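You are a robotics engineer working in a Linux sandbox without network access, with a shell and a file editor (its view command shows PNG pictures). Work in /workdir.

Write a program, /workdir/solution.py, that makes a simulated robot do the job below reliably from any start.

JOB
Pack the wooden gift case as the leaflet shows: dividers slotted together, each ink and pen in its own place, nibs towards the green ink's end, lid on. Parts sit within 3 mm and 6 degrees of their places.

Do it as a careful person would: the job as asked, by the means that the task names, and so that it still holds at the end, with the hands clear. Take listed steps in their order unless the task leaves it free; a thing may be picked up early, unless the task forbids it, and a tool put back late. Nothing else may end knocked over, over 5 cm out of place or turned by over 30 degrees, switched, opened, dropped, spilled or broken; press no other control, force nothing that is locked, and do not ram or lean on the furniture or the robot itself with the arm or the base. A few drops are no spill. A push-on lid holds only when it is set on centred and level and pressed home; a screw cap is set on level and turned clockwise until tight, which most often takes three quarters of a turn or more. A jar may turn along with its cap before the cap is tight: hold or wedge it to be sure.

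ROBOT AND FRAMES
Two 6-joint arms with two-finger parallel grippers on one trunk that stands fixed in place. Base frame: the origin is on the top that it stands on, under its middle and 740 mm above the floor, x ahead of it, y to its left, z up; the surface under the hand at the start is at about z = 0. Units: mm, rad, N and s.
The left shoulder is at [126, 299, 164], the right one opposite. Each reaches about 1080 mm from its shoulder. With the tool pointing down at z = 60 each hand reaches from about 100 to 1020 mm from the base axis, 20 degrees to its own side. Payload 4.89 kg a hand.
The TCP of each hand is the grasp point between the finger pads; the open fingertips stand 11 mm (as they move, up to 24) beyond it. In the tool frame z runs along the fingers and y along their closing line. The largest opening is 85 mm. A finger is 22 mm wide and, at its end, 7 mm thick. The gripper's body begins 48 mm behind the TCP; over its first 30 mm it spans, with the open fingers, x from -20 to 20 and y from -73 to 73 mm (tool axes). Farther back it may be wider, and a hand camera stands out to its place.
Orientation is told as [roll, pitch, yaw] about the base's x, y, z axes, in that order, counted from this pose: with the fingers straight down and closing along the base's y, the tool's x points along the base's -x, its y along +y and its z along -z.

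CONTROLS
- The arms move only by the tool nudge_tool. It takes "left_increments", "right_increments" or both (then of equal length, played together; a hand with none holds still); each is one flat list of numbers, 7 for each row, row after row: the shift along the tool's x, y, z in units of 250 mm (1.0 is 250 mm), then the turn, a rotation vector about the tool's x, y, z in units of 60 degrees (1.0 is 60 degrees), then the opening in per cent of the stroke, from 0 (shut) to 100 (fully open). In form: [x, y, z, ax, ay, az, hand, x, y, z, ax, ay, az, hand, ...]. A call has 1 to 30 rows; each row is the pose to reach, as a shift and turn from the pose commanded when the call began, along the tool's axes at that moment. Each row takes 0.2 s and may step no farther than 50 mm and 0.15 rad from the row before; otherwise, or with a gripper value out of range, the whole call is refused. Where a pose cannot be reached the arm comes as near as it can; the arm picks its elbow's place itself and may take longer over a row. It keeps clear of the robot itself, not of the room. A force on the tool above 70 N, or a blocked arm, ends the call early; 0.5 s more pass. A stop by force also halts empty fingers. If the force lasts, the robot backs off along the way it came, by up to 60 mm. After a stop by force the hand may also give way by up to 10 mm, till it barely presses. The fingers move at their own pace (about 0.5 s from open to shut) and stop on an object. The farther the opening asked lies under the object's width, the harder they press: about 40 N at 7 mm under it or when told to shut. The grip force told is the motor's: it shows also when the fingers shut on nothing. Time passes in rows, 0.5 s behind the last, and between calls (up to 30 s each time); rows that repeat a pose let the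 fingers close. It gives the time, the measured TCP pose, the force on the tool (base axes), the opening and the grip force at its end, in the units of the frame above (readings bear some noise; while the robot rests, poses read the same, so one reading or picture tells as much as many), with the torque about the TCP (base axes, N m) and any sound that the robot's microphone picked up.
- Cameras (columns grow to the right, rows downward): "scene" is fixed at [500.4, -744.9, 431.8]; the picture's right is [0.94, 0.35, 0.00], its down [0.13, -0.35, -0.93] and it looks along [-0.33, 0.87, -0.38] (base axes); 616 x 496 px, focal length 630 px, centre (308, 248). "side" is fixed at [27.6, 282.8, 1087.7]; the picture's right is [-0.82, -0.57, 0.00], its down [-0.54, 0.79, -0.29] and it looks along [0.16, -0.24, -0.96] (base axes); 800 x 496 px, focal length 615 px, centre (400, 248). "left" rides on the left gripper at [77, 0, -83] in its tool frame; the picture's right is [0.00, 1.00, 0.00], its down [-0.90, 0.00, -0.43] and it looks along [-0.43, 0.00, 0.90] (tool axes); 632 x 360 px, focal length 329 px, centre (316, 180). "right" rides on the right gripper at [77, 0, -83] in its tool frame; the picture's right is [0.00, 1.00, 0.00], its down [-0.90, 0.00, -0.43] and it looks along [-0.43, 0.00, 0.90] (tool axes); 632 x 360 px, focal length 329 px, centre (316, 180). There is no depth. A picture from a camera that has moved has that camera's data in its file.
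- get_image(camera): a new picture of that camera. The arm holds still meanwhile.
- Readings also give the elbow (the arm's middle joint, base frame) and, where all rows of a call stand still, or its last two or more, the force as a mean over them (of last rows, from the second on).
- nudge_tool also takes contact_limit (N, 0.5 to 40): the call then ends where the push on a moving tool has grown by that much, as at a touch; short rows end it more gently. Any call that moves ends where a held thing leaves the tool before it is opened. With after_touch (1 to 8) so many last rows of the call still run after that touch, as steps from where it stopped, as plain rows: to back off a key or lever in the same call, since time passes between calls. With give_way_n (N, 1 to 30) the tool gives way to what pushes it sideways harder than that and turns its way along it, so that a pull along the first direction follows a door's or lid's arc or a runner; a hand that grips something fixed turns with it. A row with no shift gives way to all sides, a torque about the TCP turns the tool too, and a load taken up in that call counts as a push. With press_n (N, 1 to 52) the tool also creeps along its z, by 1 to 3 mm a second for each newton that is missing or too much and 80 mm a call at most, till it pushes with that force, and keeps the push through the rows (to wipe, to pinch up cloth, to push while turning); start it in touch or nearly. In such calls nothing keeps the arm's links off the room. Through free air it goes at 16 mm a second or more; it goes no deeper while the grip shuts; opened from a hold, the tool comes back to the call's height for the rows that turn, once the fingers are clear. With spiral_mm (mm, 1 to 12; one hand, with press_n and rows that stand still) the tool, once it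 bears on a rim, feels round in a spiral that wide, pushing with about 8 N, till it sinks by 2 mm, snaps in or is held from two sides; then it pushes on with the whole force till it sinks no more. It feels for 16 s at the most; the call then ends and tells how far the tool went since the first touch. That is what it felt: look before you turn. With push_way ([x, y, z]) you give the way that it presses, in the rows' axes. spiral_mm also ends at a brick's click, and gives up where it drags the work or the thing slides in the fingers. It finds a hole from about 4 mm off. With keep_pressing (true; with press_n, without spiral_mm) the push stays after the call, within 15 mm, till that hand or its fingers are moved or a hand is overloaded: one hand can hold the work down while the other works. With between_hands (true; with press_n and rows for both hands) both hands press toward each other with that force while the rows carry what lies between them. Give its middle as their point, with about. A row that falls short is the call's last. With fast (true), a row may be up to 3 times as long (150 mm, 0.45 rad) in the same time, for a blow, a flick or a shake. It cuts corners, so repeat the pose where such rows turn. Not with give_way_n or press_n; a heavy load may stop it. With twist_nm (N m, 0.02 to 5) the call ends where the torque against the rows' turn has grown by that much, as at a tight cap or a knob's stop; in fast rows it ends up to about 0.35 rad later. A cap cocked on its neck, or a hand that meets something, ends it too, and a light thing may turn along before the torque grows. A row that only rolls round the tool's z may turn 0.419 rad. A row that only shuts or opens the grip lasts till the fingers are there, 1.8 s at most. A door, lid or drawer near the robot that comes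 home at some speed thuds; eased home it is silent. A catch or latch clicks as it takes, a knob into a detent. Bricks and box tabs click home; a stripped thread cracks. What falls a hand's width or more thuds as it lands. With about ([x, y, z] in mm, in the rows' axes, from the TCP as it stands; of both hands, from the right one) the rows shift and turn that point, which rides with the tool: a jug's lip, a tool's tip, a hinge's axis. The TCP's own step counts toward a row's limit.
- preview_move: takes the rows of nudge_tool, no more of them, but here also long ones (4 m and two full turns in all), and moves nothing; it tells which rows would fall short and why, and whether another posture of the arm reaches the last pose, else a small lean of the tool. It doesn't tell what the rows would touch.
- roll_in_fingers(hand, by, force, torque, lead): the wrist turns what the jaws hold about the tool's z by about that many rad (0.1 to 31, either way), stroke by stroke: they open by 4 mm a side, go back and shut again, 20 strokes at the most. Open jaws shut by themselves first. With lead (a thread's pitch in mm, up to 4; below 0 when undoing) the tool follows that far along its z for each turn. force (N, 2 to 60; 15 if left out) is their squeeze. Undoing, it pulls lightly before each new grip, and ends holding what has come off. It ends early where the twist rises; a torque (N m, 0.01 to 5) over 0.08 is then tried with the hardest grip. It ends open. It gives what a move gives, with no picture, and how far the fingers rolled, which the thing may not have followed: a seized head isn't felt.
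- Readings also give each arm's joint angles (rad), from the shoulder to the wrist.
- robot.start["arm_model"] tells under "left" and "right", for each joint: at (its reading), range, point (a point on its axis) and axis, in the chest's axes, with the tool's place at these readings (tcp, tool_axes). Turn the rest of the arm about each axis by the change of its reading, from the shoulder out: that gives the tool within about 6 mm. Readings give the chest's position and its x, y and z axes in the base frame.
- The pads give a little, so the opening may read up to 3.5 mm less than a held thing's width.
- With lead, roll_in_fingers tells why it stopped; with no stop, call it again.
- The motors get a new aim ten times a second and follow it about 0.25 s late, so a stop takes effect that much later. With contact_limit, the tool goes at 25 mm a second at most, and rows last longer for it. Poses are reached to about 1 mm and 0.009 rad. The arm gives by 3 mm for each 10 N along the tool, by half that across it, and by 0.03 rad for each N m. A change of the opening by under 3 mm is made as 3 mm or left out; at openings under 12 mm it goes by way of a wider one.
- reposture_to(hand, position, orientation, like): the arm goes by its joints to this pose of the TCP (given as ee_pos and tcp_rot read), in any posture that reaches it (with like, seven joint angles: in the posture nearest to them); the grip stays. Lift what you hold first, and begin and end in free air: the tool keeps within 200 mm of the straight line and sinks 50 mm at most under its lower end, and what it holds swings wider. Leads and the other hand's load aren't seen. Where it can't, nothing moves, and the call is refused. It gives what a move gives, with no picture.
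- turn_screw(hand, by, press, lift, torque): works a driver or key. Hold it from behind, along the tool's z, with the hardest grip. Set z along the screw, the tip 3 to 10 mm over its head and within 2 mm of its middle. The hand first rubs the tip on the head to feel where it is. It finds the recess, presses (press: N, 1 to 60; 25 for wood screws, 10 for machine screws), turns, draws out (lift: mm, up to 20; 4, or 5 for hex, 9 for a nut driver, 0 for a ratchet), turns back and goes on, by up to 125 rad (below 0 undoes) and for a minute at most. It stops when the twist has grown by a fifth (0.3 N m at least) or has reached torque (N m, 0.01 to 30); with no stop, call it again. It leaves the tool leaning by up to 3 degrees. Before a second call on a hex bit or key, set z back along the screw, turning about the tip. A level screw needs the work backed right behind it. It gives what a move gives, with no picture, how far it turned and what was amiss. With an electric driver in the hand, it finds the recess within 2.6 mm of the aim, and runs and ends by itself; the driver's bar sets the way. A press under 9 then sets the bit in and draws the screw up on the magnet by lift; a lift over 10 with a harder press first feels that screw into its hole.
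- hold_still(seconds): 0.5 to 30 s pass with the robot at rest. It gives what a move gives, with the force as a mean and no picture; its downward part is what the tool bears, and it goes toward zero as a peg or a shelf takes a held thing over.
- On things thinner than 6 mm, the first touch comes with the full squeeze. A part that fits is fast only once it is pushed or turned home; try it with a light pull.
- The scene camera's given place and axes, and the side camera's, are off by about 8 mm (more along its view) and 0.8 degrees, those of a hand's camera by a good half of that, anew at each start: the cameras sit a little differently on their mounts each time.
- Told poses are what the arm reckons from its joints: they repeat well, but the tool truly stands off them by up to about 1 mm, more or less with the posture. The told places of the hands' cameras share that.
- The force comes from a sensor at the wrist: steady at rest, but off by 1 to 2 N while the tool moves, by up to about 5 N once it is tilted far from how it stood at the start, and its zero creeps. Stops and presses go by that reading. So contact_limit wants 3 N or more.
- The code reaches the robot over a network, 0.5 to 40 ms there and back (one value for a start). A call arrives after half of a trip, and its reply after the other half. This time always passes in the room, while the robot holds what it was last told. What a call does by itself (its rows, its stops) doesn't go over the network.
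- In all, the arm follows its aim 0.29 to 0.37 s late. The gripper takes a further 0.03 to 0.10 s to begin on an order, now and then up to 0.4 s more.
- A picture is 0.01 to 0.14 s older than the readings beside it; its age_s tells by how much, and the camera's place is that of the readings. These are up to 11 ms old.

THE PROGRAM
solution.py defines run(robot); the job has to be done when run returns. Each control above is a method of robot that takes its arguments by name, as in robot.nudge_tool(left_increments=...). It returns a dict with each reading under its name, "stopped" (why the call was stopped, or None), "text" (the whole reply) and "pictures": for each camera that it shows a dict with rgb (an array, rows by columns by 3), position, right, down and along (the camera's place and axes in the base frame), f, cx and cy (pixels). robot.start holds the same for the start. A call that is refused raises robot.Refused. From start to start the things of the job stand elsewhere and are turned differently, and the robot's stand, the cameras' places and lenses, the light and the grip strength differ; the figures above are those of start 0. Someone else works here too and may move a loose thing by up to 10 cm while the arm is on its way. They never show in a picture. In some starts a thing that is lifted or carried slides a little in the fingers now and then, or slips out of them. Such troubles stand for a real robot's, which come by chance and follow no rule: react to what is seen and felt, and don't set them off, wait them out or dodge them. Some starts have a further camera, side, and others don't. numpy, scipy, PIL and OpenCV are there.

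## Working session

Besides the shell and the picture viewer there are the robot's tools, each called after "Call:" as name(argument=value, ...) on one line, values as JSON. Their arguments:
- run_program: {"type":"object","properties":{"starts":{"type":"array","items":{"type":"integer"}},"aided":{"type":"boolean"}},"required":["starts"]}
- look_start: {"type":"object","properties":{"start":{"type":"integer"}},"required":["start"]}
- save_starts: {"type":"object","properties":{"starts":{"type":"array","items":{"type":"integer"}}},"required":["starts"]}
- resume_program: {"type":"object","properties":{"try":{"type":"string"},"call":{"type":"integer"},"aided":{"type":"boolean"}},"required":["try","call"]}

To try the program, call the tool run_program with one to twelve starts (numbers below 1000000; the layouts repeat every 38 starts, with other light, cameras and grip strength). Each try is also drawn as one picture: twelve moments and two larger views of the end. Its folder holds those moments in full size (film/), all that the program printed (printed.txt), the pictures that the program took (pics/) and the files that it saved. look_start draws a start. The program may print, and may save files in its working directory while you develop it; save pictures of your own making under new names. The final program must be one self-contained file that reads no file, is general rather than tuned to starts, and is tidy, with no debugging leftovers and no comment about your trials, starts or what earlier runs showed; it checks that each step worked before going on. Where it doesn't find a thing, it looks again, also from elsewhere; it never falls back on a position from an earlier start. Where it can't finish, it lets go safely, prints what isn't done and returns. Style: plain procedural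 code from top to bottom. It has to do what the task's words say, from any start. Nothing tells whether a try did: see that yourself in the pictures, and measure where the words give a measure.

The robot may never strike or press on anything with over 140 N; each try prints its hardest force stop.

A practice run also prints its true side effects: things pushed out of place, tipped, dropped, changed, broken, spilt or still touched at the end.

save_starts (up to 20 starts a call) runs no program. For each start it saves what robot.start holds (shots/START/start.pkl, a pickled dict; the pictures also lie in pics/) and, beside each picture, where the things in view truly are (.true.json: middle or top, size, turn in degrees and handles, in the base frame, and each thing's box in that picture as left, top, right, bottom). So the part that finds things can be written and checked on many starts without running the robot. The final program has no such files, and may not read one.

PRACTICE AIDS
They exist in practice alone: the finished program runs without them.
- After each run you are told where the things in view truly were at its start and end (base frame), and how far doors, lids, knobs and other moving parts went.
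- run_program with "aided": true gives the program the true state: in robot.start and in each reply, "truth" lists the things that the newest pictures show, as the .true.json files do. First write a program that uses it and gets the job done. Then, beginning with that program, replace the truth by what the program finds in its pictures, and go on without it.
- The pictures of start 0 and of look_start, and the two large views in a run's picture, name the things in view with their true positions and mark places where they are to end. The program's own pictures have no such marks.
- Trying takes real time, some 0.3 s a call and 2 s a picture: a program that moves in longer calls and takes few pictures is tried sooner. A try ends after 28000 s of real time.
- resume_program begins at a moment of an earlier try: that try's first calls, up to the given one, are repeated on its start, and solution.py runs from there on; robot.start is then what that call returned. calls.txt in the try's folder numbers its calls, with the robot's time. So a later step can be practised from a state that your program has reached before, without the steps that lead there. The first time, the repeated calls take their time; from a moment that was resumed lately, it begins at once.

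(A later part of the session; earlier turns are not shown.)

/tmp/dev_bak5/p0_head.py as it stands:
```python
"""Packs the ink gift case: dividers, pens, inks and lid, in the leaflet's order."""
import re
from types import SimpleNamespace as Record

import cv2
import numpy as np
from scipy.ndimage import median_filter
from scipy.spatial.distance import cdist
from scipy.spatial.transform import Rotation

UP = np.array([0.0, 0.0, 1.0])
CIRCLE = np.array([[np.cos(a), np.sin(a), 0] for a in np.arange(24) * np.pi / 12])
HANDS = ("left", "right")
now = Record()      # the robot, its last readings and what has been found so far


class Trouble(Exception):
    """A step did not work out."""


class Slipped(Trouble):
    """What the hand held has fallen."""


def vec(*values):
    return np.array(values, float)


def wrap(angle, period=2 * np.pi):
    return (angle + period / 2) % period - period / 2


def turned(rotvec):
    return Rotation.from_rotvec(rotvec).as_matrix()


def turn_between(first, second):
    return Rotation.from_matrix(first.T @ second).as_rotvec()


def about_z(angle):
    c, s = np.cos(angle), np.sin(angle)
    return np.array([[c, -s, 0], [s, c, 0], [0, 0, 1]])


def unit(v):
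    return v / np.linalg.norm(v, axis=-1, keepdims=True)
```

```bash
cd /workdir && cat dev/p0_head.py dev/p1_arm.py dev/p2_move.py
```

```text
"""Packs the ink gift case: dividers, pens, inks and lid, in the leaflet's order."""
import re
from itertools import product
from types import SimpleNamespace as Record

import cv2
import numpy as np
from scipy.ndimage import median_filter
from scipy.spatial.distance import cdist
from scipy.spatial.transform import Rotation

UP = np.array([0.0, 0.0, 1.0])
CIRCLE = np.array([[np.cos(a), np.sin(a), 0] for a in np.arange(24) * np.pi / 12])
HANDS = ("left", "right")
now = Record()      # the robot, its last readings and what has been found so far


class Trouble(Exception):
    """A step did not work out."""


class Slipped(Trouble):
    """What the hand held has fallen."""


def vec(*values):
    return np.array(values, float)


def wrap(angle, period=2 * np.pi):
    return (angle + period / 2) % period - period / 2


def turned(rotvec):
    return Rotation.from_rotvec(rotvec).as_matrix()


def turn_between(first, second):
    return Rotation.from_matrix(first.T @ second).as_rotvec()


def about_z(angle):
    c, s = np.cos(angle), np.sin(angle)
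    return np.array([[c, -s, 0], [s, c, 0], [0, 0, 1]])


def unit(v):
    return v / np.linalg.norm(v, axis=-1, keepdims=True)


# ---------------------------------------------------------------- the arms' geometry

FINGERS_DOWN = np.diag([-1.0, 1.0, -1.0])
SIDE = {"left": 1, "right": -1}
ARM_BASE = {"left": vec(60, 420, 164), "right": vec(60, -420, 164)}
UPPER_ARM, FOREARM, WRIST_OFFSET, WRIST_LINK, HAND_LENGTH = 425.0, 392.0, 134.0, 100.0, 242.0
JOINT_RANGE = np.array([[-2.96, 2.96], [-1.65, 1.95], [0.3, 2.86], [-1.15, 4.76], [0.35, 2.79], [-3.05, 3.05]])
CAMERA_AT = vec(77, 0, -83)
CAMERA_AXES = np.array([[0, -0.9018, -0.4322], [1, 0, 0], [0, -0.4322, 0.9018]])
TIP_REACH = 24.0        # how far the nearly shut fingertips stand beyond the TCP
LOW_THINGS = 58.0       # nothing that is handled here stands higher


def tool_axes(yaw, lean=0.0, sway=0.0):
    """Fingers down, turned by yaw. A positive lean lifts the camera's side; sway tips along the closing line."""
    return about_z(yaw) @ turned([sway, 0, 0]) @ turned([0, lean, 0]) @ FINGERS_DOWN


def tool_angles(axes):
    """Yaw, lean and sway of these axes."""
    return Rotation.from_matrix(axes @ FINGERS_DOWN).as_euler("ZXY")[[0, 2, 1]]


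def balls(start, end, radius, count):
    share = np.linspace(0, 1, count)[:, None]
    return np.hstack([start + share * (np.asarray(end) - start), np.full((count, 1), float(radius))])


def moved_balls(some, frame):
    return np.hstack([frame[0] + some[:, :3] @ frame[1].T, some[:, 3:]])


NOTHING = np.array([[0, 0, -5000.0, 0]])
POLE = np.vstack([balls(vec(-5, 0, 0), vec(-5, 0, 30), 58, 2), balls(vec(-95, 0, 108), vec(50, 0, 108), 36, 7),
                  balls(vec(-8, 0, 120), vec(-165, 0, 900), 22, 27)])
HAND_BALLS = np.vstack([balls(vec(0, -48, -62), vec(0, 48, -62), 24, 4), balls(vec(0, 0, -120), vec(0, 0, -260), 40, 6),
                        balls(vec(45, 0, -112), vec(82, 0, -95), 19, 3)])


def arm_shape(hand, position, axes):
    """Joint angles and covering balls of the arm with its tool at this pose; None if out of reach."""
    side, base = SIDE[hand], ARM_BASE[hand]
    wrist = position - HAND_LENGTH * axes[:, 2]
    radius = np.hypot(*(wrist - base)[:2])
    if radius < WRIST_OFFSET + 15:
        return None
    heading = np.arctan2(*(wrist - base)[1::-1]) + side * np.arcsin(WRIST_OFFSET / radius)
    ahead, inward = vec(np.cos(heading), np.sin(heading), 0), side * vec(np.sin(heading), -np.cos(heading), 0)
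    link = side * unit(np.cross(inward, axes[:, 2]))
    knuckle = wrist - WRIST_LINK * link
    out, high = (knuckle - base) @ ahead, (knuckle - base)[2]
    bend = (out ** 2 + high ** 2 - UPPER_ARM ** 2 - FOREARM ** 2) / (2 * UPPER_ARM * FOREARM)
    if abs(bend) >= 1:
        return None
    bend = np.arccos(bend)
    lift = np.arctan2(out, high) - np.arctan2(FOREARM * np.sin(bend), UPPER_ARM + FOREARM * np.cos(bend))
    joints = vec(-side * heading, lift, bend, lift + bend + np.arctan2(link[2], link @ ahead),
                 np.arccos(-inward @ axes[:, 2]), side * np.arctan2(link @ -axes[:, 1], link @ -axes[:, 0]))
    elbow = base + UPPER_ARM * (np.sin(lift) * ahead + np.cos(lift) * UP)
    return Record(joints=joints, heading=heading, gripper=moved_balls(HAND_BALLS, (position, axes)),
                  forearm=balls(elbow + 7 * inward, knuckle - 127 * inward, 40, 14),
                  foot=balls(base - 150 * UP, base + 20 * UP, 63, 6),
                  upper=np.vstack([balls(base + 40 * inward, base + 155 * inward, 61, 4),
                                   balls(base + 138 * inward, elbow + 138 * inward, 52, 13)]),
                  elbow=balls(elbow + 25 * inward, elbow + 145 * inward, 58, 4),
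                  wrist=np.vstack([balls(knuckle - 145 * inward, knuckle, 42, 6),
                                   balls(knuckle - 20 * link, wrist, 42, 5)]))


def gap(first, second):
    return (cdist(first[:, :3], second[:, :3]) - first[:, 3:] - second[:, 3]).min()


def all_balls(shape):
    return np.vstack([shape.foot, shape.upper, shape.elbow, shape.forearm, shape.wrist, shape.gripper])


def rooms(hand, position, axes, other_arm=None):
    """The room, in mm, that the arm and its load have at this pose: to itself, its joints' ends and what stands around."""
    shape = arm_shape(hand, position, axes)
    if shape is None:
        return np.full(11, -200.0)
    far, near, whole = np.vstack([shape.wrist, shape.gripper]), np.vstack([shape.foot, shape.upper]), all_balls(shape)
    tips = balls(position - 30 * axes[:, 1], position + 30 * axes[:, 1], 16, 3)
    other_arm = NOTHING if other_arm is None else other_arm
    load = -NOTHING if now.load[hand] is None else moved_balls(now.load[hand], (position, axes))
    return vec(300 * min((shape.joints - JOINT_RANGE[:, 0]).min(), (JOINT_RANGE[:, 1] - shape.joints).min()),
               gap(np.vstack([far, shape.forearm[7:]]), near) - 26, gap(shape.gripper, shape.forearm) - 22,
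               gap(whole, POLE) - 5, gap(shape.upper, POLE) - 22, (far[:, 2] - far[:, 3]).min() - now.low_things + 10,
               (now.bounds - whole[:, :2] - whole[:, 3:]).min(), gap(whole, other_arm) - 55,
               gap(np.vstack([far, shape.forearm, tips]), now.tall_things),
               min([200] + [400 * np.linalg.norm(shape.joints - joints) - 70 for joints in now.refused[hand]]),
               gap(load, np.vstack([near, POLE, other_arm, now.tall_things])))


def clearance(hand, position, axes, other_arm=None):
    return rooms(hand, position, axes, other_arm).min()

# ---------------------------------------------------------------- moving

DETOURS = sorted((vec(bulge, swing, rise + 120 * abs(lean), yaw, lean, 0) for bulge in (0, 50, -50, 120, -120, 220)
                  for swing in (0, 0.3, -0.3) for rise in (0, 60, 170) for yaw in (0, 0.5, -0.5) for lean in (0, 0.3, -0.3)),
                 key=lambda detour: np.linalg.norm(detour * [1, 400, 1.3, 200, 400, 0]))[:260]


def read(hand, name):
    return np.array(now.reading[f"{hand}_{name}"], float)


def tool_pose(hand):
    return read(hand, "ee_pos"), Rotation.from_euler("xyz", read(hand, "tcp_rot")).as_matrix() @ FINGERS_DOWN


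def other_hand(hand):
    return HANDS[1 - HANDS.index(hand)]


def idle_balls(hand):
    """Balls round the arm that is not this hand's."""
    other = other_hand(hand)
    return all_balls(arm_shape(other, *tool_pose(other)))


def as_rows(origin, poses, opening):
    rows, turn = [], np.zeros(3)
    for position, axes in poses:
        short_way = turn_between(origin[1], axes)
        long_way = short_way * (1 - 2 * np.pi / (np.linalg.norm(short_way) + 1e-9))
        turn = long_way if np.linalg.norm(turn) > 2 and turn @ short_way < 0 else short_way
        rows += [*(origin[1].T @ (position - origin[0]) / 250), *(turn / (np.pi / 3)), np.clip(opening / 0.85, 0, 100)]
    return [float(value) for value in rows]


def nearest_on(path, reached):
    """The pose along a path that lies nearest to the reached one."""
    poses = [pose for first, second in zip(path, path[1:]) for pose in line(first, second, 0.2)]
    return min(poses, key=lambda pose: np.linalg.norm(pose[0] - reached[0]))


def play(hand, poses, **options):
    """Runs the hand through these poses, a row each, and tells why it was stopped, if it was."""
    for first in range(0, len(poses), 22):
        path = [now.aim[hand]] + poses[first:first + 22]
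        rows = as_rows(path[0], path[1:], now.opening[hand])
        now.reading = now.robot.nudge_tool(**{hand + "_increments": rows}, **options)
        stopped = now.reading["stopped"] or ("out of reach" if "out of reach" in now.reading["text"] else None)
        now.aim[hand] = path[-1]
        if stopped == "out of reach":
            now.refused[hand].append(arm_shape(hand, *tool_pose(hand)).joints)
        if stopped:
            now.aim[hand] = nearest_on(path, tool_pose(hand)) if "as was asked" in stopped else tool_pose(hand)
        if now.load[hand] is not None and read(hand, "gripper_width") < 1:
            now.load[hand], now.lost_at = None, tool_pose(hand)[0]
            raise Slipped("it slipped out of the fingers")
        if stopped:
            return stopped
    return None


def mend_aim(hand):
    """The arm stops up to half a step of its drives off its aim; any more than that is a fault of the reckoning."""
    (position, axes), reached = now.aim[hand], tool_pose(hand)
    shift, turn = reached[0] - position, turn_between(axes, reached[1])
    now.aim[hand] = position + shift - 0.85 * shift.clip(-0.6, 0.6), axes @ turned(turn - 0.85 * turn.clip(-0.005, 0.005))


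def line(start, goal, step=40.0):
    turn = turn_between(start[1], goal[1])
    count = int(max(np.linalg.norm(goal[0] - start[0]) / step, np.linalg.norm(turn) / 0.12)) + 1
    return [(start[0] + (goal[0] - start[0]) * k / count, start[1] @ turned(turn * k / count))
            for k in range(1, count + 1)]


def glide(hand, poses):
    """A move through free air that ends at rest."""
    stopped = play(hand, poses + poses[-1:] * 2)
    if stopped:
        raise Trouble(f"the {hand} arm was stopped on its way ({stopped})")
    mend_aim(hand)


def go(hand, position, axes=None, step=40.0):
    start = now.aim[hand]
    glide(hand, line(start, (position, start[1] if axes is None else axes), step))


def set_jaws(hand, opening):
    now.opening[hand] = opening
    play(hand, [now.aim[hand]] * 3)
    return float(read(hand, "gripper_width"))


def feel_way(hand, waypoints, step, limit):
    """Moves through the waypoints until the push has grown by limit. Tells how far above the last one it ended."""
    poses = [pose for start, goal in zip([now.aim[hand]] + waypoints, waypoints) for pose in line(start, goal, step)]
    play(hand, poses + poses[-1:], contact_limit=limit)
    return tool_pose(hand)[0][2] - waypoints[-1][0][2]


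def raised(pose, height):
    return pose[0] + height * UP, pose[1]


def round_the_base(hand, position, axes):
    """A pose as the wrist's distance and bearing from the arm's base, height, unwrapped yaw, lean and sway."""
    shape = arm_shape(hand, position, axes)
    wrist = position - HAND_LENGTH * axes[:, 2] - ARM_BASE[hand]
    yaw, lean, sway = tool_angles(axes)
    near = shape.heading + SIDE[hand] * shape.joints[5]
    return vec(np.hypot(*wrist[:2]), np.arctan2(wrist[1], wrist[0]), position[2], near + wrap(yaw - near), lean, sway)


def arc(hand, first, last, detour, count):
    """Poses that swing round the arm's base, with a detour that is widest near the middle."""
    poses = []
    for share in np.arange(1, count + 1) / count:
        radius, bearing, height, *angles = first + share * (last - first) + np.sin(np.pi * share) * detour
        axes = tool_axes(*angles)
        position = ARM_BASE[hand] + radius * vec(np.cos(bearing), np.sin(bearing), 0) + HAND_LENGTH * axes[:, 2]
        poses.append((vec(position[0], position[1], height), axes))
    return poses


def reachable(hand, poses):
    """Asks the robot whether it can pass through these poses, and remembers the first one that it cannot."""
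    poses = poses[::-(len(poses) // 30 + 1)][::-1]
    rows = as_rows(now.aim[hand], poses, now.opening[hand])
    short = re.search(r"row (\d+):", now.robot.preview_move(**{hand + "_increments": rows})["text"])
    if short:
        now.refused[hand].append(arm_shape(hand, *poses[int(short.group(1)) - 1]).joints)
    return not short


def route(hand, goal, idle):
    """Rows of a free way to a raised pose, or None."""
    start = now.aim[hand]
    first, last = round_the_base(hand, *start), round_the_base(hand, *goal)
    at_start, at_goal = rooms(hand, *start, idle), rooms(hand, *goal, idle)
    for detour in DETOURS:
        wanted = np.minimum(10.0, np.minimum(at_start, at_goal) - 2)
        if np.any(at_goal[:-1] < np.minimum(at_start[:-1], 0) - 8):
            break
        if all(np.all(rooms(hand, *pose, idle) >= wanted) for pose in arc(hand, first, last, detour, 20)):
            count, worst = 0, 2
            while worst > 1:
                count = int(count * worst) + 1
                poses = [start] + arc(hand, first, last, detour, count)
                worst = max(max(np.linalg.norm(b[0] - a[0]) / 44, np.linalg.norm(turn_between(a[1], b[1])) / 0.135)
                            for a, b in zip(poses, poses[1:]))
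            if reachable(hand, poses[1:]):
                return poses[1:]
            at_goal = rooms(hand, *goal, idle)
    return None


def try_travel(hand, position, axes):
    poses = None if arm_shape(hand, position, axes) is None else route(hand, (position, axes), idle_balls(hand))
    if poses is not None:
        now.parked[hand] = None
        glide(hand, poses)
    return poses is not None


def travel(hand, position, axes):
    if not try_travel(hand, position, axes):
        raise Trouble(f"no free way for the {hand} arm")


def begin(robot):
    now.robot, now.reading, now.tall_things, now.mount_fault = robot, robot.start, NOTHING, {}
    now.load, now.low_things = dict.fromkeys(HANDS), LOW_THINGS
    now.bounds, now.busy, now.parked = vec(900, 1100), "left", dict.fromkeys(HANDS)
    now.refused, now.lost_at = {hand: [] for hand in HANDS}, None
    now.aim = {hand: tool_pose(hand) for hand in HANDS}
    now.opening = {hand: 85.0 for hand in HANDS}
```

```bash
cd /workdir && cat dev/p3_see.py dev/p4_find.py
```

```text
# ---------------------------------------------------------------- pictures and edges

def corners(low, high):
    return np.array([[x, y, z] for x in (low[0], high[0]) for y in (low[1], high[1]) for z in (low[2], high[2])], float)


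def as_picture(shot, hand, opening):
    """A picture with its camera's data and a mask of what the fingers leave free."""
    rgb = shot["rgb"].astype(np.float32)
    picture = Record(rgb=rgb, grey=cv2.GaussianBlur(rgb.mean(axis=2), (0, 0), 0.6), hand=hand, f=shot["f"],
                     centre=vec(shot["cx"], shot["cy"]) - 0.5, position=np.array(shot["position"], float),
                     axes=Rotation.from_matrix(np.array([shot["right"], shot["down"], shot["along"]]).T).as_matrix(),
                     free=np.ones(rgb.shape[:2], np.uint8))
    if hand is not None:
        tip, fault = 24 - 13 * (opening / 85) ** 2, now.mount_fault.get(hand, np.zeros(6))
        for side in (-1, 1):
            for low, high in (((-12, opening / 2 - 2, tip - 40), (12, opening / 2 + 10, tip)),
                              ((-15, opening / 2 - 2, tip - 58), (15, opening / 2 + 24, tip - 38))):
                seen = ((corners(low, high) * [1, side, 1] - CAMERA_AT) @ CAMERA_AXES - fault[:3]) @ turned(fault[3:])
                outline = picture.centre + picture.f * seen[:, :2] / seen[:, 2:]
                cv2.fillConvexPoly(picture.free, cv2.convexHull(outline.astype(np.int32)), 0)
        picture.free = cv2.erode(picture.free, np.ones((7, 7), np.uint8))
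    return picture


def take_picture(hand):
    return as_picture(now.robot.get_image(camera=hand)["pictures"][hand], hand, float(read(hand, "gripper_width")))


def camera_pose(picture, fault=None):
    """Where the camera truly is: the told pose, mended by the fault of its mount."""
    fault = now.mount_fault.get(picture.hand, np.zeros(6)) if fault is None else fault
    return picture.position + picture.axes @ fault[:3], picture.axes @ turned(fault[3:6])


def project(picture, points, fault=None):
    position, axes = camera_pose(picture, fault)
    seen = (points - position) @ axes
    return picture.centre + picture.f * seen[..., :2] / np.maximum(seen[..., 2:], 1.0)


def on_level(picture, pixels, height):
    """Where the sight lines through these pixels meet a level plane."""
    position, axes = camera_pose(picture)
    pixels = np.asarray(pixels, float)
    rays = np.concatenate([(pixels - picture.centre) / picture.f, np.ones(pixels.shape[:-1] + (1,))], -1) @ axes.T
    return position + rays * (height - position[2]) / rays[..., 2:]


def sample(image, pixels):
    pixels = np.clip(pixels, -10, 5000).astype(np.float32)
    return cv2.remap(image, pixels[..., 0], pixels[..., 1], cv2.INTER_LINEAR, borderMode=cv2.BORDER_REPLICATE)


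def in_sight(picture, pixels):
    height, width = picture.free.shape
    column, row = np.round(np.moveaxis(np.clip(pixels, -10, 5000), -1, 0)).astype(int)
    inside = (column >= 2) & (column < width - 2) & (row >= 2) & (row < height - 2)
    return inside & (picture.free[np.clip(row, 0, height - 1), np.clip(column, 0, width - 1)] > 0)


def edge(start, end, bright, spacing=3.0):
    """Points along a straight edge; each row holds the point, the edge's direction and the way to its bright side."""
    start, end = np.array(start, float), np.array(end, float)
    count = max(2, int(np.linalg.norm(end - start) / spacing))
    points = start + (np.arange(count)[:, None] + 0.5) / count * (end - start)
    return np.stack([points, np.tile(unit(end - start), (count, 1)), np.tile(np.array(bright, float), (count, 1))], 1)


def placed(place, edges):
    """Edges of a thing that stands at place (x, y, yaw)."""
    moved = edges @ about_z(place[2]).T
    moved[:, 0, :2] += place[:2]
    return moved


def find_edges(picture, edges, reach, image=None, least=0.06, fault=None):
    """Looks up to reach pixels to either side of each edge point for the step from dark to bright."""
    image = picture.grey if image is None else image
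    pixels = project(picture, edges[:, 0], fault)
    along, brighter = (project(picture, edges[:, 0] + edges[:, k], fault) - pixels for k in (1, 2))
    along /= np.linalg.norm(along, axis=1, keepdims=True) + 1e-9
    across = along[:, ::-1] * [1, -1]
    across *= np.where(np.sum(brighter * across, 1) < 0, -1, 1)[:, None]
    offsets = np.arange(-reach - 2, reach + 2.1, 0.5)
    lines = pixels[:, None] + offsets[:, None] * across[:, None]
    profile = np.mean([sample(image, lines + shift * along[:, None]) for shift in (-1.2, 0, 1.2)], axis=0)
    slope = profile[:, 2:] - profile[:, :-2]
    contrast = slope / (profile[:, 1:-1] + 12)
    peaks = (slope[:, 1:-1] >= slope[:, :-2]) & (slope[:, 1:-1] > slope[:, 2:]) & in_sight(picture, lines[:, 2:-2])
    best = np.argmax(peaks * contrast[:, 1:-1] * np.exp(-0.5 * (offsets[2:-2] / (reach + 1)) ** 2), axis=1)
    rows = np.arange(len(edges))
    before, top, after = (slope[rows, best + k] for k in range(3))
    offset = offsets[best + 2] + 0.25 * (before - after) / np.minimum(before - 2 * top + after, -1e-6)
    visible = in_sight(picture, pixels)
    return Record(pixels=pixels + offset[:, None] * across, across=across, visible=visible,
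                  found=visible & peaks[rows, best] & (contrast[rows, best + 1] > least))


def misses(picture, hits, points, fault=None):
    """How far, in pixels, the model's edge points lie inside the edges that were found for them."""
    return np.sum((project(picture, points, fault) - hits.pixels) * hits.across, axis=1)[hits.found]


def solve(misfit, values, likely, firmness, softness, rounds=6):
    """Robust least squares; firmness ties each value to its likely one."""
    for _ in range(rounds):
        miss = misfit(values)
        slopes = np.array([(misfit(values + step) - miss) * 1e4 for step in np.eye(len(values)) / 1e4])
        weighted = slopes / (1 + (miss / softness) ** 2)
        values = values - np.linalg.solve(weighted @ slopes.T + np.diag(firmness ** 2),
                                          weighted @ miss + firmness ** 2 * (values - likely))
    return values


# ---------------------------------------------------------------- finding things

MOUNT_FIRMNESS = np.array([0.2, 0.2, 0.12, 90, 90, 90])
EDGE_BIAS = 0.22        # blur shifts a bright edge outward by this many pixels
CASE = Record(name="case", half=vec(95, 83), top=29.0, blueness=(0.7, 1.2), knob=(0.9, 1.1))
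WALL, LINER, LINER_TOP = 5.0, 4.0, 35.0
LID = Record(name="lid", half=vec(95, 83), top=34.0, blueness=(0.75, 1.6), knob=(0.3, 0.78))
RACK = Record(name="divider rack", half=vec(110, 100), top=12.0, blueness=(0.2, 0.68), knob=(0, 9))
REST = Record(name="pen rest", half=vec(70, 50), top=6.0, blueness=(0.2, 0.68), knob=(0, 9))


def level_view(picture, image, place, height, half, pitch):
    """The image laid out on a level plane round place; columns run along the place's x and rows along its y."""
    position, axes = camera_pose(picture)
    count = 2 * np.round(np.array(half) / pitch).astype(int) + 1
    frame = about_z(place[2]) * pitch
    first = vec(place[0], place[1], height) - frame[:, :2] @ (count // 2)
    lens = np.array([[picture.f, 0, picture.centre[0]], [0, picture.f, picture.centre[1]], [0, 0, 1]])
    warp = lens @ axes.T @ np.column_stack([frame[:, 0], frame[:, 1], first - position])
    return cv2.warpPerspective(image, warp, (int(count[0]), int(count[1])), flags=cv2.INTER_LINEAR | cv2.WARP_INVERSE_MAP)


def to_base(place, point):
    return point @ about_z(place[2]).T + vec(place[0], place[1], 0)


def to_local(place, point):
    return (point - vec(place[0], place[1], 0)) @ about_z(place[2])


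def below(picture):
    """The place on the table at the picture's middle."""
    return np.append(on_level(picture, picture.centre, 0.0)[:2], 0.0)


def box_guesses(picture, box, count=4):
    """Places where the outline of a bright box of this size stands out from the dark table."""
    pitch, cells = 3.0, 140
    brightness = cv2.GaussianBlur(np.log(picture.grey + 12), (0, 0), 0.8)
    free = cv2.erode(picture.free, np.ones((9, 9), np.uint8), borderValue=0).astype(np.float32)
    along = np.arange(-cells, cells + 1) * pitch
    guesses = []
    for yaw in np.radians(np.arange(0, 180, 4)):
        place = below(picture) + [0, 0, yaw]
        eye = to_local(place, camera_pose(picture)[0])
        views = [[level_view(picture, image, place, height, (along[-1],) * 2, pitch) for image in (brightness, free)]
                 for height in (box.top, 0.0)]
        score = 0
        for axis in (0, 1):
            rises = [np.gradient(view, axis=1 - axis) * (seen > 0.99) for view, seen in views]
            for sign in (-1, 1):
                faces_eye = (sign * (eye[axis] - along) > 0).reshape((1, -1) if axis == 0 else (-1, 1))
                step = np.clip(-sign * np.where(faces_eye, rises[1], rises[0]) * 5 - 0.2, 0, 1)
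                length = int(2 * box.half[1 - axis] / pitch) | 1
                side = cv2.blur(step, (1, length) if axis == 0 else (length, 1))
                score = score + np.sqrt(np.maximum(np.roll(side, -sign * round(box.half[axis] / pitch), 1 - axis), 0) + 0.05)
        for _ in range(count):
            row, column = np.unravel_index(np.argmax(score), score.shape)
            guesses.append((score[row, column], np.append(to_base(place, vec(along[column], along[row], 0))[:2], yaw)))
            score[max(row - 20, 0):row + 20, max(column - 20, 0):column + 20] = 0
    kept = []
    for _, place in sorted(guesses, key=lambda guess: -guess[0]):
        if all(np.hypot(*(place - other)[:2]) > 40 or abs(wrap(place[2] - other[2], np.pi)) > 0.5 for other in kept):
            kept.append(place)
    return kept[:count]


def box_outline(picture, box, place):
    """The edges that a box shows against the table, in its own frame. The case also shows its liner's inner edge."""
    eye = to_local(place, camera_pose(picture)[0])
    edges = []
    for axis in (0, 1):
        for sign in (-1, 1):
            outward, half = sign * np.eye(3)[axis], box.half[axis]
            slant = (half - eye @ outward) / (eye[2] - box.top)     # above 0 where the outer face is hidden
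            lines = [(0, box.top * (slant > 0), -outward)] if box is not CASE or 0 < slant < 0.75 else []
            if box is CASE:
                lines += [(WALL + LINER, LINER_TOP, outward)] + [(WALL, LINER_TOP, -outward)] * int(slant > 0.95)
            for inset, height, bright in lines:
                middle, lengthwise = outward * (half - inset) + height * UP, np.eye(3)[1 - axis] * (box.half[1 - axis] - inset - 3)
                edges.append(edge(middle - lengthwise, middle + lengthwise, bright))
    return np.vstack(edges)


def slide_box(pictures, box, place, reach):
    """Slides a box along its x and then its y, by up to reach, to where its edges show the most contrast."""
    shifts = np.arange(-reach, reach + 0.1, 0.5)
    for axis in (0, 1):
        way, marks = about_z(place[2])[:, axis], 0
        for picture in pictures:
            outline = box_outline(picture, box, place)
            edges = placed(place, outline[outline[:, 2, axis] != 0])
            dark, bright = (project(picture, edges[:, 0] + side * edges[:, 2] + shifts[:, None, None] * way) for side in (-1, 1))
            rise = np.log((sample(picture.grey, bright) + 12) / (sample(picture.grey, dark) + 12))
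            marks = marks + (rise.clip(-0.2, 0.6) * in_sight(picture, dark) * in_sight(picture, bright)).sum(axis=1)
        place = place + shifts[np.argmax(marks - 1e-6 * np.abs(shifts))] * way
    return place


def fit_box(pictures, box, place, reaches=(8, 4, 2, 2), mount_too=False):
    """Fits a box's outline in the pictures, and if asked the camera's mount. Tells what share of the outline agrees."""
    values = np.append(place, now.mount_fault.get(pictures[0].hand, np.zeros(6))) if mount_too else place
    firmness = np.append([0.01, 0.01, 0.5], MOUNT_FIRMNESS)[:len(values)]
    for reach in reaches:
        outlines = [box_outline(picture, box, values) for picture in pictures]
        hits = [find_edges(picture, placed(values, outline), reach, fault=values[3:] if mount_too else None)
                for picture, outline in zip(pictures, outlines)]
        used = np.vstack([outline[hit.found] for outline, hit in zip(outlines, hits)])
        trust = np.where(used[:, 0, 2] > 0, 1.0, 0.3)

        def misfit(tried):
            return trust * np.concatenate([misses(picture, hit, to_base(tried, outline[:, 0]), tried[3:] if mount_too else None)
                                           - EDGE_BIAS for picture, hit, outline in zip(pictures, hits, outlines)])

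        values = solve(misfit, values, values * (np.arange(len(values)) < 3), firmness, max(0.3, reach / 4 - 0.2))
    good = np.abs(misfit(values) / trust) < 0.9
    firm = np.abs(used[good, 2, :2]).sum(axis=0).min() >= 15
    return Record(place=values[:3], fault=values[3:], share=good.sum() / max(sum(hit.visible.sum() for hit in hits), 1),
                  cover=firm * good.sum() / sum(len(outline) for outline in outlines))


def refit_box(pictures, box, earlier):
    """Fits a box that stands within a few mm of where it stood before."""
    return fit_box(pictures, box, slide_box(pictures, box, earlier, 8), (3, 2, 2))


def colour_at(picture, points):
    """The median colour that the picture shows at these points; NaN if they are hardly seen."""
    pixels = project(picture, points)
    colours = sample(picture.rgb, pixels[None])[0][in_sight(picture, pixels)]
    return np.median(colours, axis=0) if len(colours) > len(points) / 4 else np.full(3, np.nan)


def looks_like(picture, box, place):
    """Tells the boxes apart: the racks are more orange than the table, and the lid has a brown knob in its middle."""
    spread = np.array([[x, y, 0] for x in np.linspace(-0.7, 0.7, 11) for y in np.linspace(-0.7, 0.7, 11)])
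    outline = placed(place, box_outline(picture, LID if box is CASE else box, place))
    inner, table, knob = (np.divide(*colour_at(picture, points)[[2, 0]] + 1) for points in (
        to_base(place, spread * np.append(box.half, 0) + 8 * UP), outline[:, 0] - 6 * outline[:, 2],
        to_base(place, 5 * CIRCLE + (box.top + 10) * UP)))
    return box.blueness[0] < inner / table < box.blueness[1] and box.knob[0] < knob / inner < box.knob[1]


def find_box(pictures, box):
    """The box's place from pictures that may show it anywhere, or None. Sightings that agree support each other."""
    sightings, best = [], (0.35, None)
    for picture in pictures:
        fits = [fit_box([picture], box, guess, mount_too=picture.hand not in now.mount_fault)
                for guess in box_guesses(picture, box)]
        sightings += [(fit.share * fit.cover, fit.place, picture) for fit in fits
                      if fit.share * fit.cover > 0.35 and looks_like(picture, box, fit.place)]
        for score, place, seen_in in sightings:
            support = [other[0] for other in sightings if np.hypot(*(other[1] - place)[:2]) < 20 and other[2] is not seen_in]
            best = max(best, (score + 0.5 * max(support, default=0), place), key=lambda found: found[0])
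        if best[0] > 1.15:
            break
    return best[1]


PEN_SHAPE = np.array([[-79, 0.5], [-77, 2.0], [-40, 2.8], [0, 3.2], [15, 3.3], [21, 3.6], [31, 5.2], [36, 5.4], [41, 4.6],
                      [44, 2.8], [49, 3.8], [54, 3.4], [60, 4.2], [66, 3.5], [73, 2.0], [79.5, 0.3]])
PEN_PITCH = 0.4


def pen_pattern():
    """Weights that reward glints and rims along a glass pen's outline and calm just outside it."""
    across, along = np.mgrid[-25:26, -213:214] * PEN_PITCH
    radius = np.interp(along, *PEN_SHAPE.T)
    outside = np.hypot(np.maximum(np.abs(across) - radius, 0), np.maximum(np.abs(along) - 79, 0))
    rim = (outside < 0.3) * (0.25 + (np.abs(across) > radius - 1.3))
    calm = ((outside > 0.9) & (outside < 3.5)) * 1.0
    rim[along < -74] *= 3
    calm[(along < -79.5) & (np.abs(across) < 2.5)] = 3
    return (rim / rim.sum() - calm / calm.sum()).astype(np.float32)


def glassiness(picture, place, height, half):
    """A level view of how much each spot differs from its neighbours across the pen's way."""
    view = level_view(picture, np.log(picture.rgb + 15), place, height, half, PEN_PITCH)
    seen = level_view(picture, cv2.erode(picture.free, np.ones((5, 5)), borderValue=0), place, height, half, PEN_PITCH)
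    view = cv2.GaussianBlur(view, (0, 0), sigmaX=1.2, sigmaY=0.5)
    rims = np.sqrt(np.abs(np.gradient(view, axis=0)).max(axis=2).clip(0.008, 0.1))
    hue = view[..., 2] - view[..., 0]
    body = np.sqrt(np.abs(hue - median_filter(hue, (61, 1), mode="reflect")).clip(0.02, 0.2))
    marks = rims + 0.4 * body
    return np.where(seen, marks - np.median(marks), 0).astype(np.float32)


def find_pen(pictures, place, height, reach, turns):
    """A mark for the best match of a pen within reach (along, across) of place, and its middle and its nib's way."""
    pattern, best = pen_pattern(), (0.0, place)
    half = (np.array(pattern.shape[::-1]) // 2) * PEN_PITCH + reach
    view = np.mean([glassiness(picture, place, height, half + [3, 22]) for picture in pictures], axis=0)
    middle, size = np.array(view.shape[::-1]) // 2, 2 * np.round(half / PEN_PITCH).astype(int) + 1
    for turn in turns:
        spin = about_z(turn)[:2, :2]
        warp = np.column_stack([spin, middle - spin @ (size // 2)])
        marks = cv2.matchTemplate(cv2.warpAffine(view, warp, size.tolist(), flags=cv2.WARP_INVERSE_MAP | cv2.INTER_LINEAR),
                                  pattern, cv2.TM_CCORR)
        row, column = np.unravel_index(np.argmax(marks), marks.shape)
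        if marks[row, column] > best[0]:
            shift = (vec(column, row) - np.array(marks.shape[::-1]) // 2) * PEN_PITCH
            best = marks[row, column], np.append(to_base(place, np.append(spin @ shift, 0))[:2], place[2] + turn)
    return best


CAP_TOP, DISC_RADIUS, BOTTLE_RADIUS = 52.0, 8.75, 18.5


def fit_cap(picture, middle, reach=3):
    """Fits the coloured disc on a bottle's white cap, at a known height. Gives its middle and colour, or None."""
    white = cv2.GaussianBlur(picture.rgb.min(axis=2), (0, 0), 0.5)
    for reach in (reach, 1.5):
        edges = np.stack([middle + DISC_RADIUS * CIRCLE, np.cross(UP, CIRCLE), CIRCLE], axis=1)
        hits = find_edges(picture, edges, reach, white)
        if hits.found.sum() < 16:
            return None

        def misfit(tried):
            return misses(picture, hits, vec(tried[0], tried[1], middle[2]) + tried[2] * CIRCLE)

        likely = vec(middle[0], middle[1], DISC_RADIUS)
        fit = solve(misfit, likely, likely, vec(0.01, 0.01, 0.3), 0.6, rounds=3)
        middle = vec(fit[0], fit[1], middle[2])
    if (np.abs(misfit(fit)) < 0.8).sum() < 15 or abs(fit[2] - DISC_RADIUS) > 1.3:
        return None
    disc, ring = (colour_at(picture, middle + radius * CIRCLE) for radius in (4.5, fit[2] + 1.0))
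    return Record(middle=middle, colour=disc / ring.max(), ring=ring, radius=fit[2])


def find_caps(picture, height=CAP_TOP):
    """Every upright bottle's cap that the picture shows."""
    place, pitch = below(picture), max(0.6, (camera_pose(picture)[0][2] - height) / 400)
    half = vec(340, 520) * pitch
    view = level_view(picture, picture.rgb * picture.free[..., None], place, height, half, pitch)
    white = view.min(axis=2)
    tint = 1 - (white + 10) / (view.max(axis=2) + 10)

    def around(image, radius, every):
        return np.array([np.roll(image, np.round(radius / pitch * way[:2]).astype(int), (1, 0)) for way in CIRCLE[::every]])

    ring = np.median(around(cv2.dilate(white, np.ones((3, 3))), DISC_RADIUS + 1, 2), axis=0)
    ring_tint = np.sort(around(cv2.erode(tint, np.ones((3, 3))), DISC_RADIUS + 1, 2), axis=0)[-2]
    marks = np.minimum((ring - around(white, 5.5, 3).max(axis=0)) / (ring + 30), around(tint, 5.5, 3).min(axis=0) - ring_tint)
    marks = cv2.GaussianBlur(marks, (0, 0), 1.0)
    caps = []
    for row, column in np.argwhere((marks > 0.08) & (marks == cv2.dilate(marks, np.ones((21, 21))))):
        shift = (vec(column, row) - np.array(marks.shape[::-1]) // 2) * pitch
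        cap = fit_cap(picture, vec(*(place[:2] + shift), height))
        if cap is not None:
            cap.mark = marks[row, column]
            caps.append(cap)
    return caps


INK_HUES = {"red": 1, "orange": 24, "yellow": 49, "green": 130, "teal": 182, "blue": 228, "purple": 270, "pink": 334}


def ink_of(cap):
    hue, saturation, _ = cv2.cvtColor(cap.colour.astype(np.float32)[None, None], cv2.COLOR_RGB2HSV)[0, 0]
    return min(INK_HUES, key=lambda ink: abs(wrap(hue - INK_HUES[ink], 360)) + 60 * abs(saturation - (0.4 if ink == "pink" else 0.72)))


DIVIDER_HEIGHT = 29.0
DIVIDERS = {"long": Record(half=89.5, cuts=[(x, 7.5) for x in (-44, 0, 44)], liner=76),
            "notched": Record(half=77.5, cuts=[(x, -7.5) for x in (-32, 32)], liner=88)}


def wood_image(picture, kind):
    """An image in which this kind of divider is brighter than both the rack and the table."""
    red, green, blue = np.moveaxis(cv2.GaussianBlur(picture.rgb, (0, 0), 0.7) + 12, 2, 0)
    return green * blue / red if kind == "long" else 100 * (red / green) ** 2.5


def top_image(picture, kind):
    """An image in which a standing divider's lit top stands out from its own sides as well."""
    return np.log(wood_image(picture, kind)) + np.log(picture.grey + 12) * (kind == "notched")


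def divider_shift(picture, kind, frame):
    """How far a divider stands along its slot from this frame; None unless its top and both of its ends show."""
    half, image = DIVIDERS[kind].half, top_image(picture, kind)

    def tones(along, across):
        pixels = project(picture, frame[0] + along[:, None, None] * frame[1][:, 0] + across[:, None] * frame[1][:, 1])
        return np.where(in_sight(picture, pixels), sample(image, pixels), np.nan).mean(axis=1)

    shifts, top = np.arange(half - 92.5, 92.6 - half, 0.1), vec(-1, 0, 1)
    steps = [tones(shifts + side * (half - 1), top) - tones(shifts + side * (half + 1), top) for side in (-1, 1)]
    marks = np.sqrt(np.nan_to_num(steps).clip(0, None).prod(axis=0))
    along = np.linspace(-60, 60, 30)
    standing_out = np.median(np.nan_to_num(tones(along, top) - tones(along, vec(-14, 14))))
    say("ends", float(marks.max()), float(standing_out))
    return shifts[marks > 0.8 * marks.max()].mean() if marks.max() > 0.15 and standing_out > -0.15 else None
```

```bash
cd /workdir && cat dev/p4z_fallen.py dev/p5_plan.py
```

```text
# ---------------------------------------------------------------- finding what has fallen over
# A lying thing's frame has its origin in the thing's middle, x along its length and z upward.
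# A divider's top edge lies at +y, a bottle's cap at +x.

def patches(picture, image, place, height, reach, pitch):
    """A function that gives, for each spot of a level view, the image's mean over a patch at some offset from that spot."""
    view, seen = (level_view(picture, layer, place, height, (reach, reach), pitch) for layer in (image, picture.free.astype(np.float32)))

    def patch(x, y, length, width):
        size, shift = (int(length / pitch) | 1, int(width / pitch) | 1), (-round(y / pitch), -round(x / pitch))
        share = cv2.blur(seen, size, borderType=cv2.BORDER_CONSTANT)
        mean = cv2.blur(view * seen, size, borderType=cv2.BORDER_CONSTANT) / np.maximum(share, 0.01)
        return np.roll(np.where(share > 0.5, mean, np.nan), shift, (0, 1))

    return patch


def best_match(layers, target, height, reach, marks_of, turns):
    """The highest mark round target, and its place, over these turns. Each layer is a picture and an image made from it."""
    best, pitch = (-np.inf, None), 1.5
    for turn in turns:
        place = vec(target[0], target[1], turn)
        marks = np.nan_to_num(marks_of(*(patches(*layer, place, height, reach, pitch) for layer in layers)), nan=-9)
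        row, column = np.unravel_index(np.argmax(marks), marks.shape)
        if marks[row, column] > best[0]:
            shift = (vec(column, row) - len(marks) // 2) * pitch
            best = marks[row, column], np.append(to_base(place, np.append(shift, 0))[:2], turn)
    return best


def find_standing_divider(pictures, kind, slot):
    """The frame of a divider that leans in a slot of the rack or stands on its edge beside one, or None."""
    half, fits = DIVIDERS[kind].half, []

    def marks_of(*views):
        def step(first, second):
            return np.mean([np.nan_to_num(patch(*first) - patch(*second)).clip(0, 0.5) for patch in views], axis=0)

        steps = [step((side * half / 2, 0, half, 3), (side * half / 2, 6 * across, half, 3)) for side in (-1, 1) for across in (-1, 1)]
        steps += [step((side * (half - 3), 0, 4, 3), (side * (half + 3), 0, 4, 3)) for side in (-1, 1)]
        return np.prod(steps, axis=0) ** (1 / 6)

    for height in (RACKED_TOP, RACK.top + DIVIDER_HEIGHT):
        fits.append((*best_match([(picture, top_image(picture, kind)) for picture in pictures], frame_at(now.rack, 0, slot)[0],
                                 height, 150, marks_of, now.rack[2] + np.radians(np.arange(-15, 15.1))), height))
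    mark, place, height = max(fits, key=lambda fit: fit[0])
    say("standing", float(mark), place, height)
    if mark < 0.27:
        return None
    along, across, _ = to_local(now.rack, frame_at(place)[0])
    if height == RACKED_TOP:
        return frame_at(now.rack, along, min(SLOTS, key=lambda other: abs(other - across)), height)
    return frame_at(place, z=height)


def divider_outline(picture, half, frame):
    """The edges that a lying divider shows against what is round it, in its own frame."""
    eye = (camera_pose(picture)[0] - frame[0]) @ frame[1]
    rim = np.array([[-1, -1, 0], [1, -1, 0], [1, 1, 0], [-1, 1, 0]]) * vec(half, DIVIDER_HEIGHT / 2, 0)
    edges = []
    for start, end in zip(rim, np.roll(rim, -1, 0)):
        along = unit(end - start)
        inward = np.cross(UP, along)
        face = 2 * UP * np.sign(eye[2]) * np.sign((eye - start) @ inward)
        edges.append(edge(start + face + 3 * along, end + face - 3 * along, inward, 1 + 2 * abs(along[0])))
    return np.vstack(edges)


def fit_divider(pictures, kind, frame):
    """Fits a lying divider's outline in pictures from several sides. Gives a mark for how well it agrees, and its frame."""
    def moved(values):
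        return frame[0] + values[:3], frame[1] @ turned(values[3:])

    values, images = np.zeros(6), [wood_image(picture, kind) for picture in pictures]
    for reach in (9, 6, 4, 2, 2):
        position, axes = moved(values)
        outlines = [divider_outline(picture, DIVIDERS[kind].half, (position, axes)) for picture in pictures]
        hits = [find_edges(picture, outline @ axes.T + [position, 0 * UP, 0 * UP], reach, image, 0.04)
                for picture, outline, image in zip(pictures, outlines, images)]

        def misfit(tried):
            position, axes = moved(tried)
            return np.concatenate([misses(picture, hit, outline[:, 0] @ axes.T + position)
                                   for picture, hit, outline in zip(pictures, hits, outlines)])

        values = solve(misfit, values, np.zeros(6), vec(0.02, 0.02, 0.05, 8, 5, 2), max(0.6, reach / 4))
    seen = np.vstack([outline[hit.visible, 2] for outline, hit in zip(outlines, hits)])
    good = np.vstack([outline[hit.found, 2] for outline, hit in zip(outlines, hits)])[np.abs(misfit(values)) < 1.2]
    shares = [((good @ way > 0.5).sum() + 5) / ((seen @ way > 0.5).sum() + 10) for way in CIRCLE[::6]]
    return np.prod(shares) ** 0.25, moved(values)


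def guess_divider(picture, kind, target, height):
    """The mark and place of the strip that looks most like a divider lying at this height."""
    half = DIVIDERS[kind].half

    def marks_of(patch):
        steps = [patch(x, 10 * side, half, 6) - patch(x, 19 * side, half, 6) for x in (-half / 2, half / 2) for side in (-1, 1)]
        steps += [patch(side * (half - 6), 0, 8, 22) - patch(side * (half + 6), 0, 8, 22) for side in (-1, 1)]
        return np.mean([np.nan_to_num(step).clip(-0.3, 0.3) for step in steps], axis=0)

    return best_match([(picture, np.log(wood_image(picture, kind)))], target, height, 230, marks_of, np.radians(np.arange(0, 180, 3)))


def find_lying_divider(pictures, kind, target):
    """The frame of a divider that lies on its side near target, or None."""
    guesses = [(height, *guess_divider(picture, kind, target, height)) for picture, height in zip(pictures * 4, (14, 3, 28, 14))]
    fits = [fit_divider(pictures, kind, frame_at(place, z=height)) for height, mark, place in guesses if mark > 0.08]
    mark, frame = max((fit for fit in fits if fit[1][1][2, 2] > 0.4), key=lambda fit: fit[0], default=(0, None))
    say("lying", mark)
    if mark < 0.65:
        return None
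    cuts = np.array([[x + along, y + across, 0] for x, y in DIVIDERS[kind].cuts for along in (-1, 0, 1) for across in (-4, 0, 4)])

    def brightness_in_cuts(way):
        return sum(np.log(sample(picture.grey, project(picture, cuts @ way[1].T + way[0])[None]) + 12).mean() for picture in pictures)

    return min((frame, (frame[0], frame[1] @ about_z(np.pi))), key=brightness_in_cuts)


def find_lying_bottle(picture, ink, target, reach):
    """The mark and frame of what looks most like a lying bottle of this ink: a white cap before a coloured body."""
    for cap in find_caps(picture):
        picture = without(picture, vec(-15, -15, -CAP_TOP), vec(15, 15, 0), (cap.middle, np.eye(3)))
    hue, saturation, _ = np.moveaxis(cv2.cvtColor(cv2.GaussianBlur(picture.rgb, (0, 0), 1.0) + 6, cv2.COLOR_RGB2HSV), 2, 0)
    coloured = (np.abs(wrap(hue - INK_HUES[ink], 360)) < 22) * (saturation * 4 - 1).clip(0, 1)
    layers = [(picture, np.log(picture.rgb.min(axis=2) + 12)), (picture, coloured.astype(np.float32))]

    def marks_of(white, colour):
        steps = [white(19, 0, 13, 19) - np.nan_to_num(white(*beside), nan=4.0)
                 for beside in ((31, 0, 7, 19), (19, 15, 13, 7), (19, -15, 13, 7), (5, 0, 10, 22))]
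        body = np.mean([colour(-5, 13 * side, 22, 10) - np.nan_to_num(colour(-5, 23 * side, 22, 7)) for side in (-1, 1)], axis=0)
        return (np.clip(steps, 0, 1.2).prod(axis=0) * (colour(4, 0, 10, 22) * body.clip(0, 1)) ** 2) ** 0.25

    mark, place = best_match(layers, target, BOTTLE_RADIUS, reach, marks_of, np.radians(np.arange(0, 360, 6)))
    say("lying", mark, place)
    return mark, frame_at(place, z=BOTTLE_RADIUS)

# ---------------------------------------------------------------- choosing poses

PARK_HEADINGS = (1.2, 0.5, 1.6, 2.25, 2.7)
ROUND_ABOUT = np.radians([0, 30, -30, 60, -60, 90, -90, 120, -120, 150, -150, 180])
HOVER = 78.0            # things are carried this far above where they stand


def park_pose(hand, heading):
    """The arm folded close to its base; heading counts outward from straight ahead."""
    bearing = SIDE[hand] * (heading - np.arcsin(WRIST_OFFSET / 230))
    return ARM_BASE[hand] * [1, 1, 0] + vec(230 * np.cos(bearing), 230 * np.sin(bearing), 320), tool_axes(SIDE[hand] * heading)


def parks(hand):
    poses = {heading: park_pose(hand, heading) for heading in PARK_HEADINGS}
    return {heading: all_balls(arm_shape(hand, *pose)) for heading, pose in poses.items() if clearance(hand, *pose) > 10}


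def park(hand, headings=PARK_HEADINGS):
    """Folds the arm at the first of these headings that it has a free way to, and tells whether there was one."""
    if now.parked[hand] in headings:
        return True
    rise(hand)
    for heading in headings:
        if try_travel(hand, *park_pose(hand, heading)):
            now.parked[hand] = heading
            return True
    return False


def take_turn(hand, heading=PARK_HEADINGS[0]):
    """Gets the other arm out of this hand's way."""
    other = other_hand(hand)
    if not (park(other, [heading]) or park(hand, PARK_HEADINGS[:3]) and park(other, [heading])):
        raise Trouble(f"the {other} arm cannot make way")
    now.busy, now.parked[hand] = hand, None


def rise(hand, height=125.0):
    position = now.aim[hand][0]
    if position[2] < height - 5:
        go(hand, position + (height - position[2]) * UP)


def ease(hand, pose, idle, rises=(0.0,)):
    """The room at a pose and above it, and a mark that also prefers an untwisted wrist."""
    room = min(clearance(hand, pose[0] + up * UP, pose[1], idle) for up in rises)
    return room, min(room, 25) - (3 * abs(arm_shape(hand, *pose).joints[5]) if room > -150 else 0)


def view_pose(target, distance, yaw, slant, aside=0.0):
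    axes = tool_axes(yaw, 0.447 - slant)
    return target - axes @ (CAMERA_AXES @ vec(aside, 0, distance) + CAMERA_AT), axes


def look_at(hand, target, distance, slant=0.15, yaws=None, aside=0.0):
    """Takes a picture of target from the nearest side that the arm can go to; None if there is none."""
    idle = idle_balls(hand)
    if yaws is None:
        yaws = tool_angles(now.aim[hand][1])[0] + ROUND_ABOUT
    for more_slant in (0, 0.25, -0.3):
        for yaw in yaws:
            pose = view_pose(target, distance, yaw, slant + more_slant, aside)
            if pose[0][2] > 95 and clearance(hand, *pose, idle) > 8:
                rise(hand)
                if try_travel(hand, *pose):
                    return take_picture(hand)
    return None


def best_viewer(target, distance, hands=HANDS):
    """Makes room for the hand that has the freest view of target, and tells which it is."""
    poses = [view_pose(target, distance, yaw, 0.15) for yaw in ROUND_ABOUT]
    _, hand, heading = max((min(sum(clearance(hand, *pose, idle) > 8 for pose in poses), 9) + 3 * (hand == now.busy)
                            + (heading == now.parked[other_hand(hand)]) - 0.1 * heading - 9 * (clearance(hand, *poses[0]) < -150),
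                            hand, heading) for hand in hands for heading, idle in parks(other_hand(hand)).items())
    take_turn(hand, heading)
    return hand


def grip(along, middle, lowest, lean, yaw=0.0):
    """An item's frame as the hand sees it, when pinched at (along, 0, middle) with the fingertips down to lowest."""
    axes = tool_axes(yaw, lean)
    beyond = (middle - lowest - 11 * abs(np.sin(lean))) / np.cos(lean)
    return -axes.T @ (vec(along, 0, middle) + (beyond - TIP_REACH) * axes[:, 2]), axes.T


def tool_for(held, frame):
    """The tool's pose at which a held item has this frame."""
    axes = frame[1] @ held[1].T
    return frame[0] - axes @ held[0], axes


def held_as(hand, frame):
    position, axes = tool_pose(hand)
    return (frame[0] - position) @ axes, axes.T @ frame[1]


def frame_of(hand, held):
    position, axes = tool_pose(hand)
    return position + axes @ held[0], axes @ held[1]


def choose_move(grips, sources, goals, hands=HANDS):
    """The best hand and grip, and where the other arm is to park. Sources and goals list an item's equivalent frames."""
    options = [(cost + (hand != now.busy) + 0.6 * (heading != now.parked[other_hand(hand)]) + 0.3 * heading, hand, heading, idle, held)
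               for hand in hands for heading, idle in parks(other_hand(hand)).items() for cost, held in grips]
    best = Record(cost=np.inf)
    for cost, hand, heading, idle, held in sorted(options, key=lambda option: option[0]):
        chosen, room = [], 25.0
        for frames in (sources, goals):
            if cost + (25 - room) / 4 < best.cost and room > 2:
                marks = [ease(hand, tool_for(held, frame), idle, (0, HOVER)) for frame in frames]
                index = int(np.argmax([mark for _, mark in marks]))
                chosen, room = chosen + [index], min(room, marks[index][0])
        if len(chosen) == 2 and cost + (25 - room) / 4 < best.cost and room > 2:
            best = Record(cost=cost + (25 - room) / 4, hand=hand, heading=heading, held=held, source=chosen[0], goal=chosen[1])
    return best


def plan_move(grips, sources, goals):
    """Chooses hand and grip for a move and gets the other arm out of the way."""
    plan = choose_move(grips, sources, goals)
    if plan.cost == np.inf:
        raise Trouble("neither hand can make this move")
    take_turn(plan.hand, plan.heading)
    return plan
```

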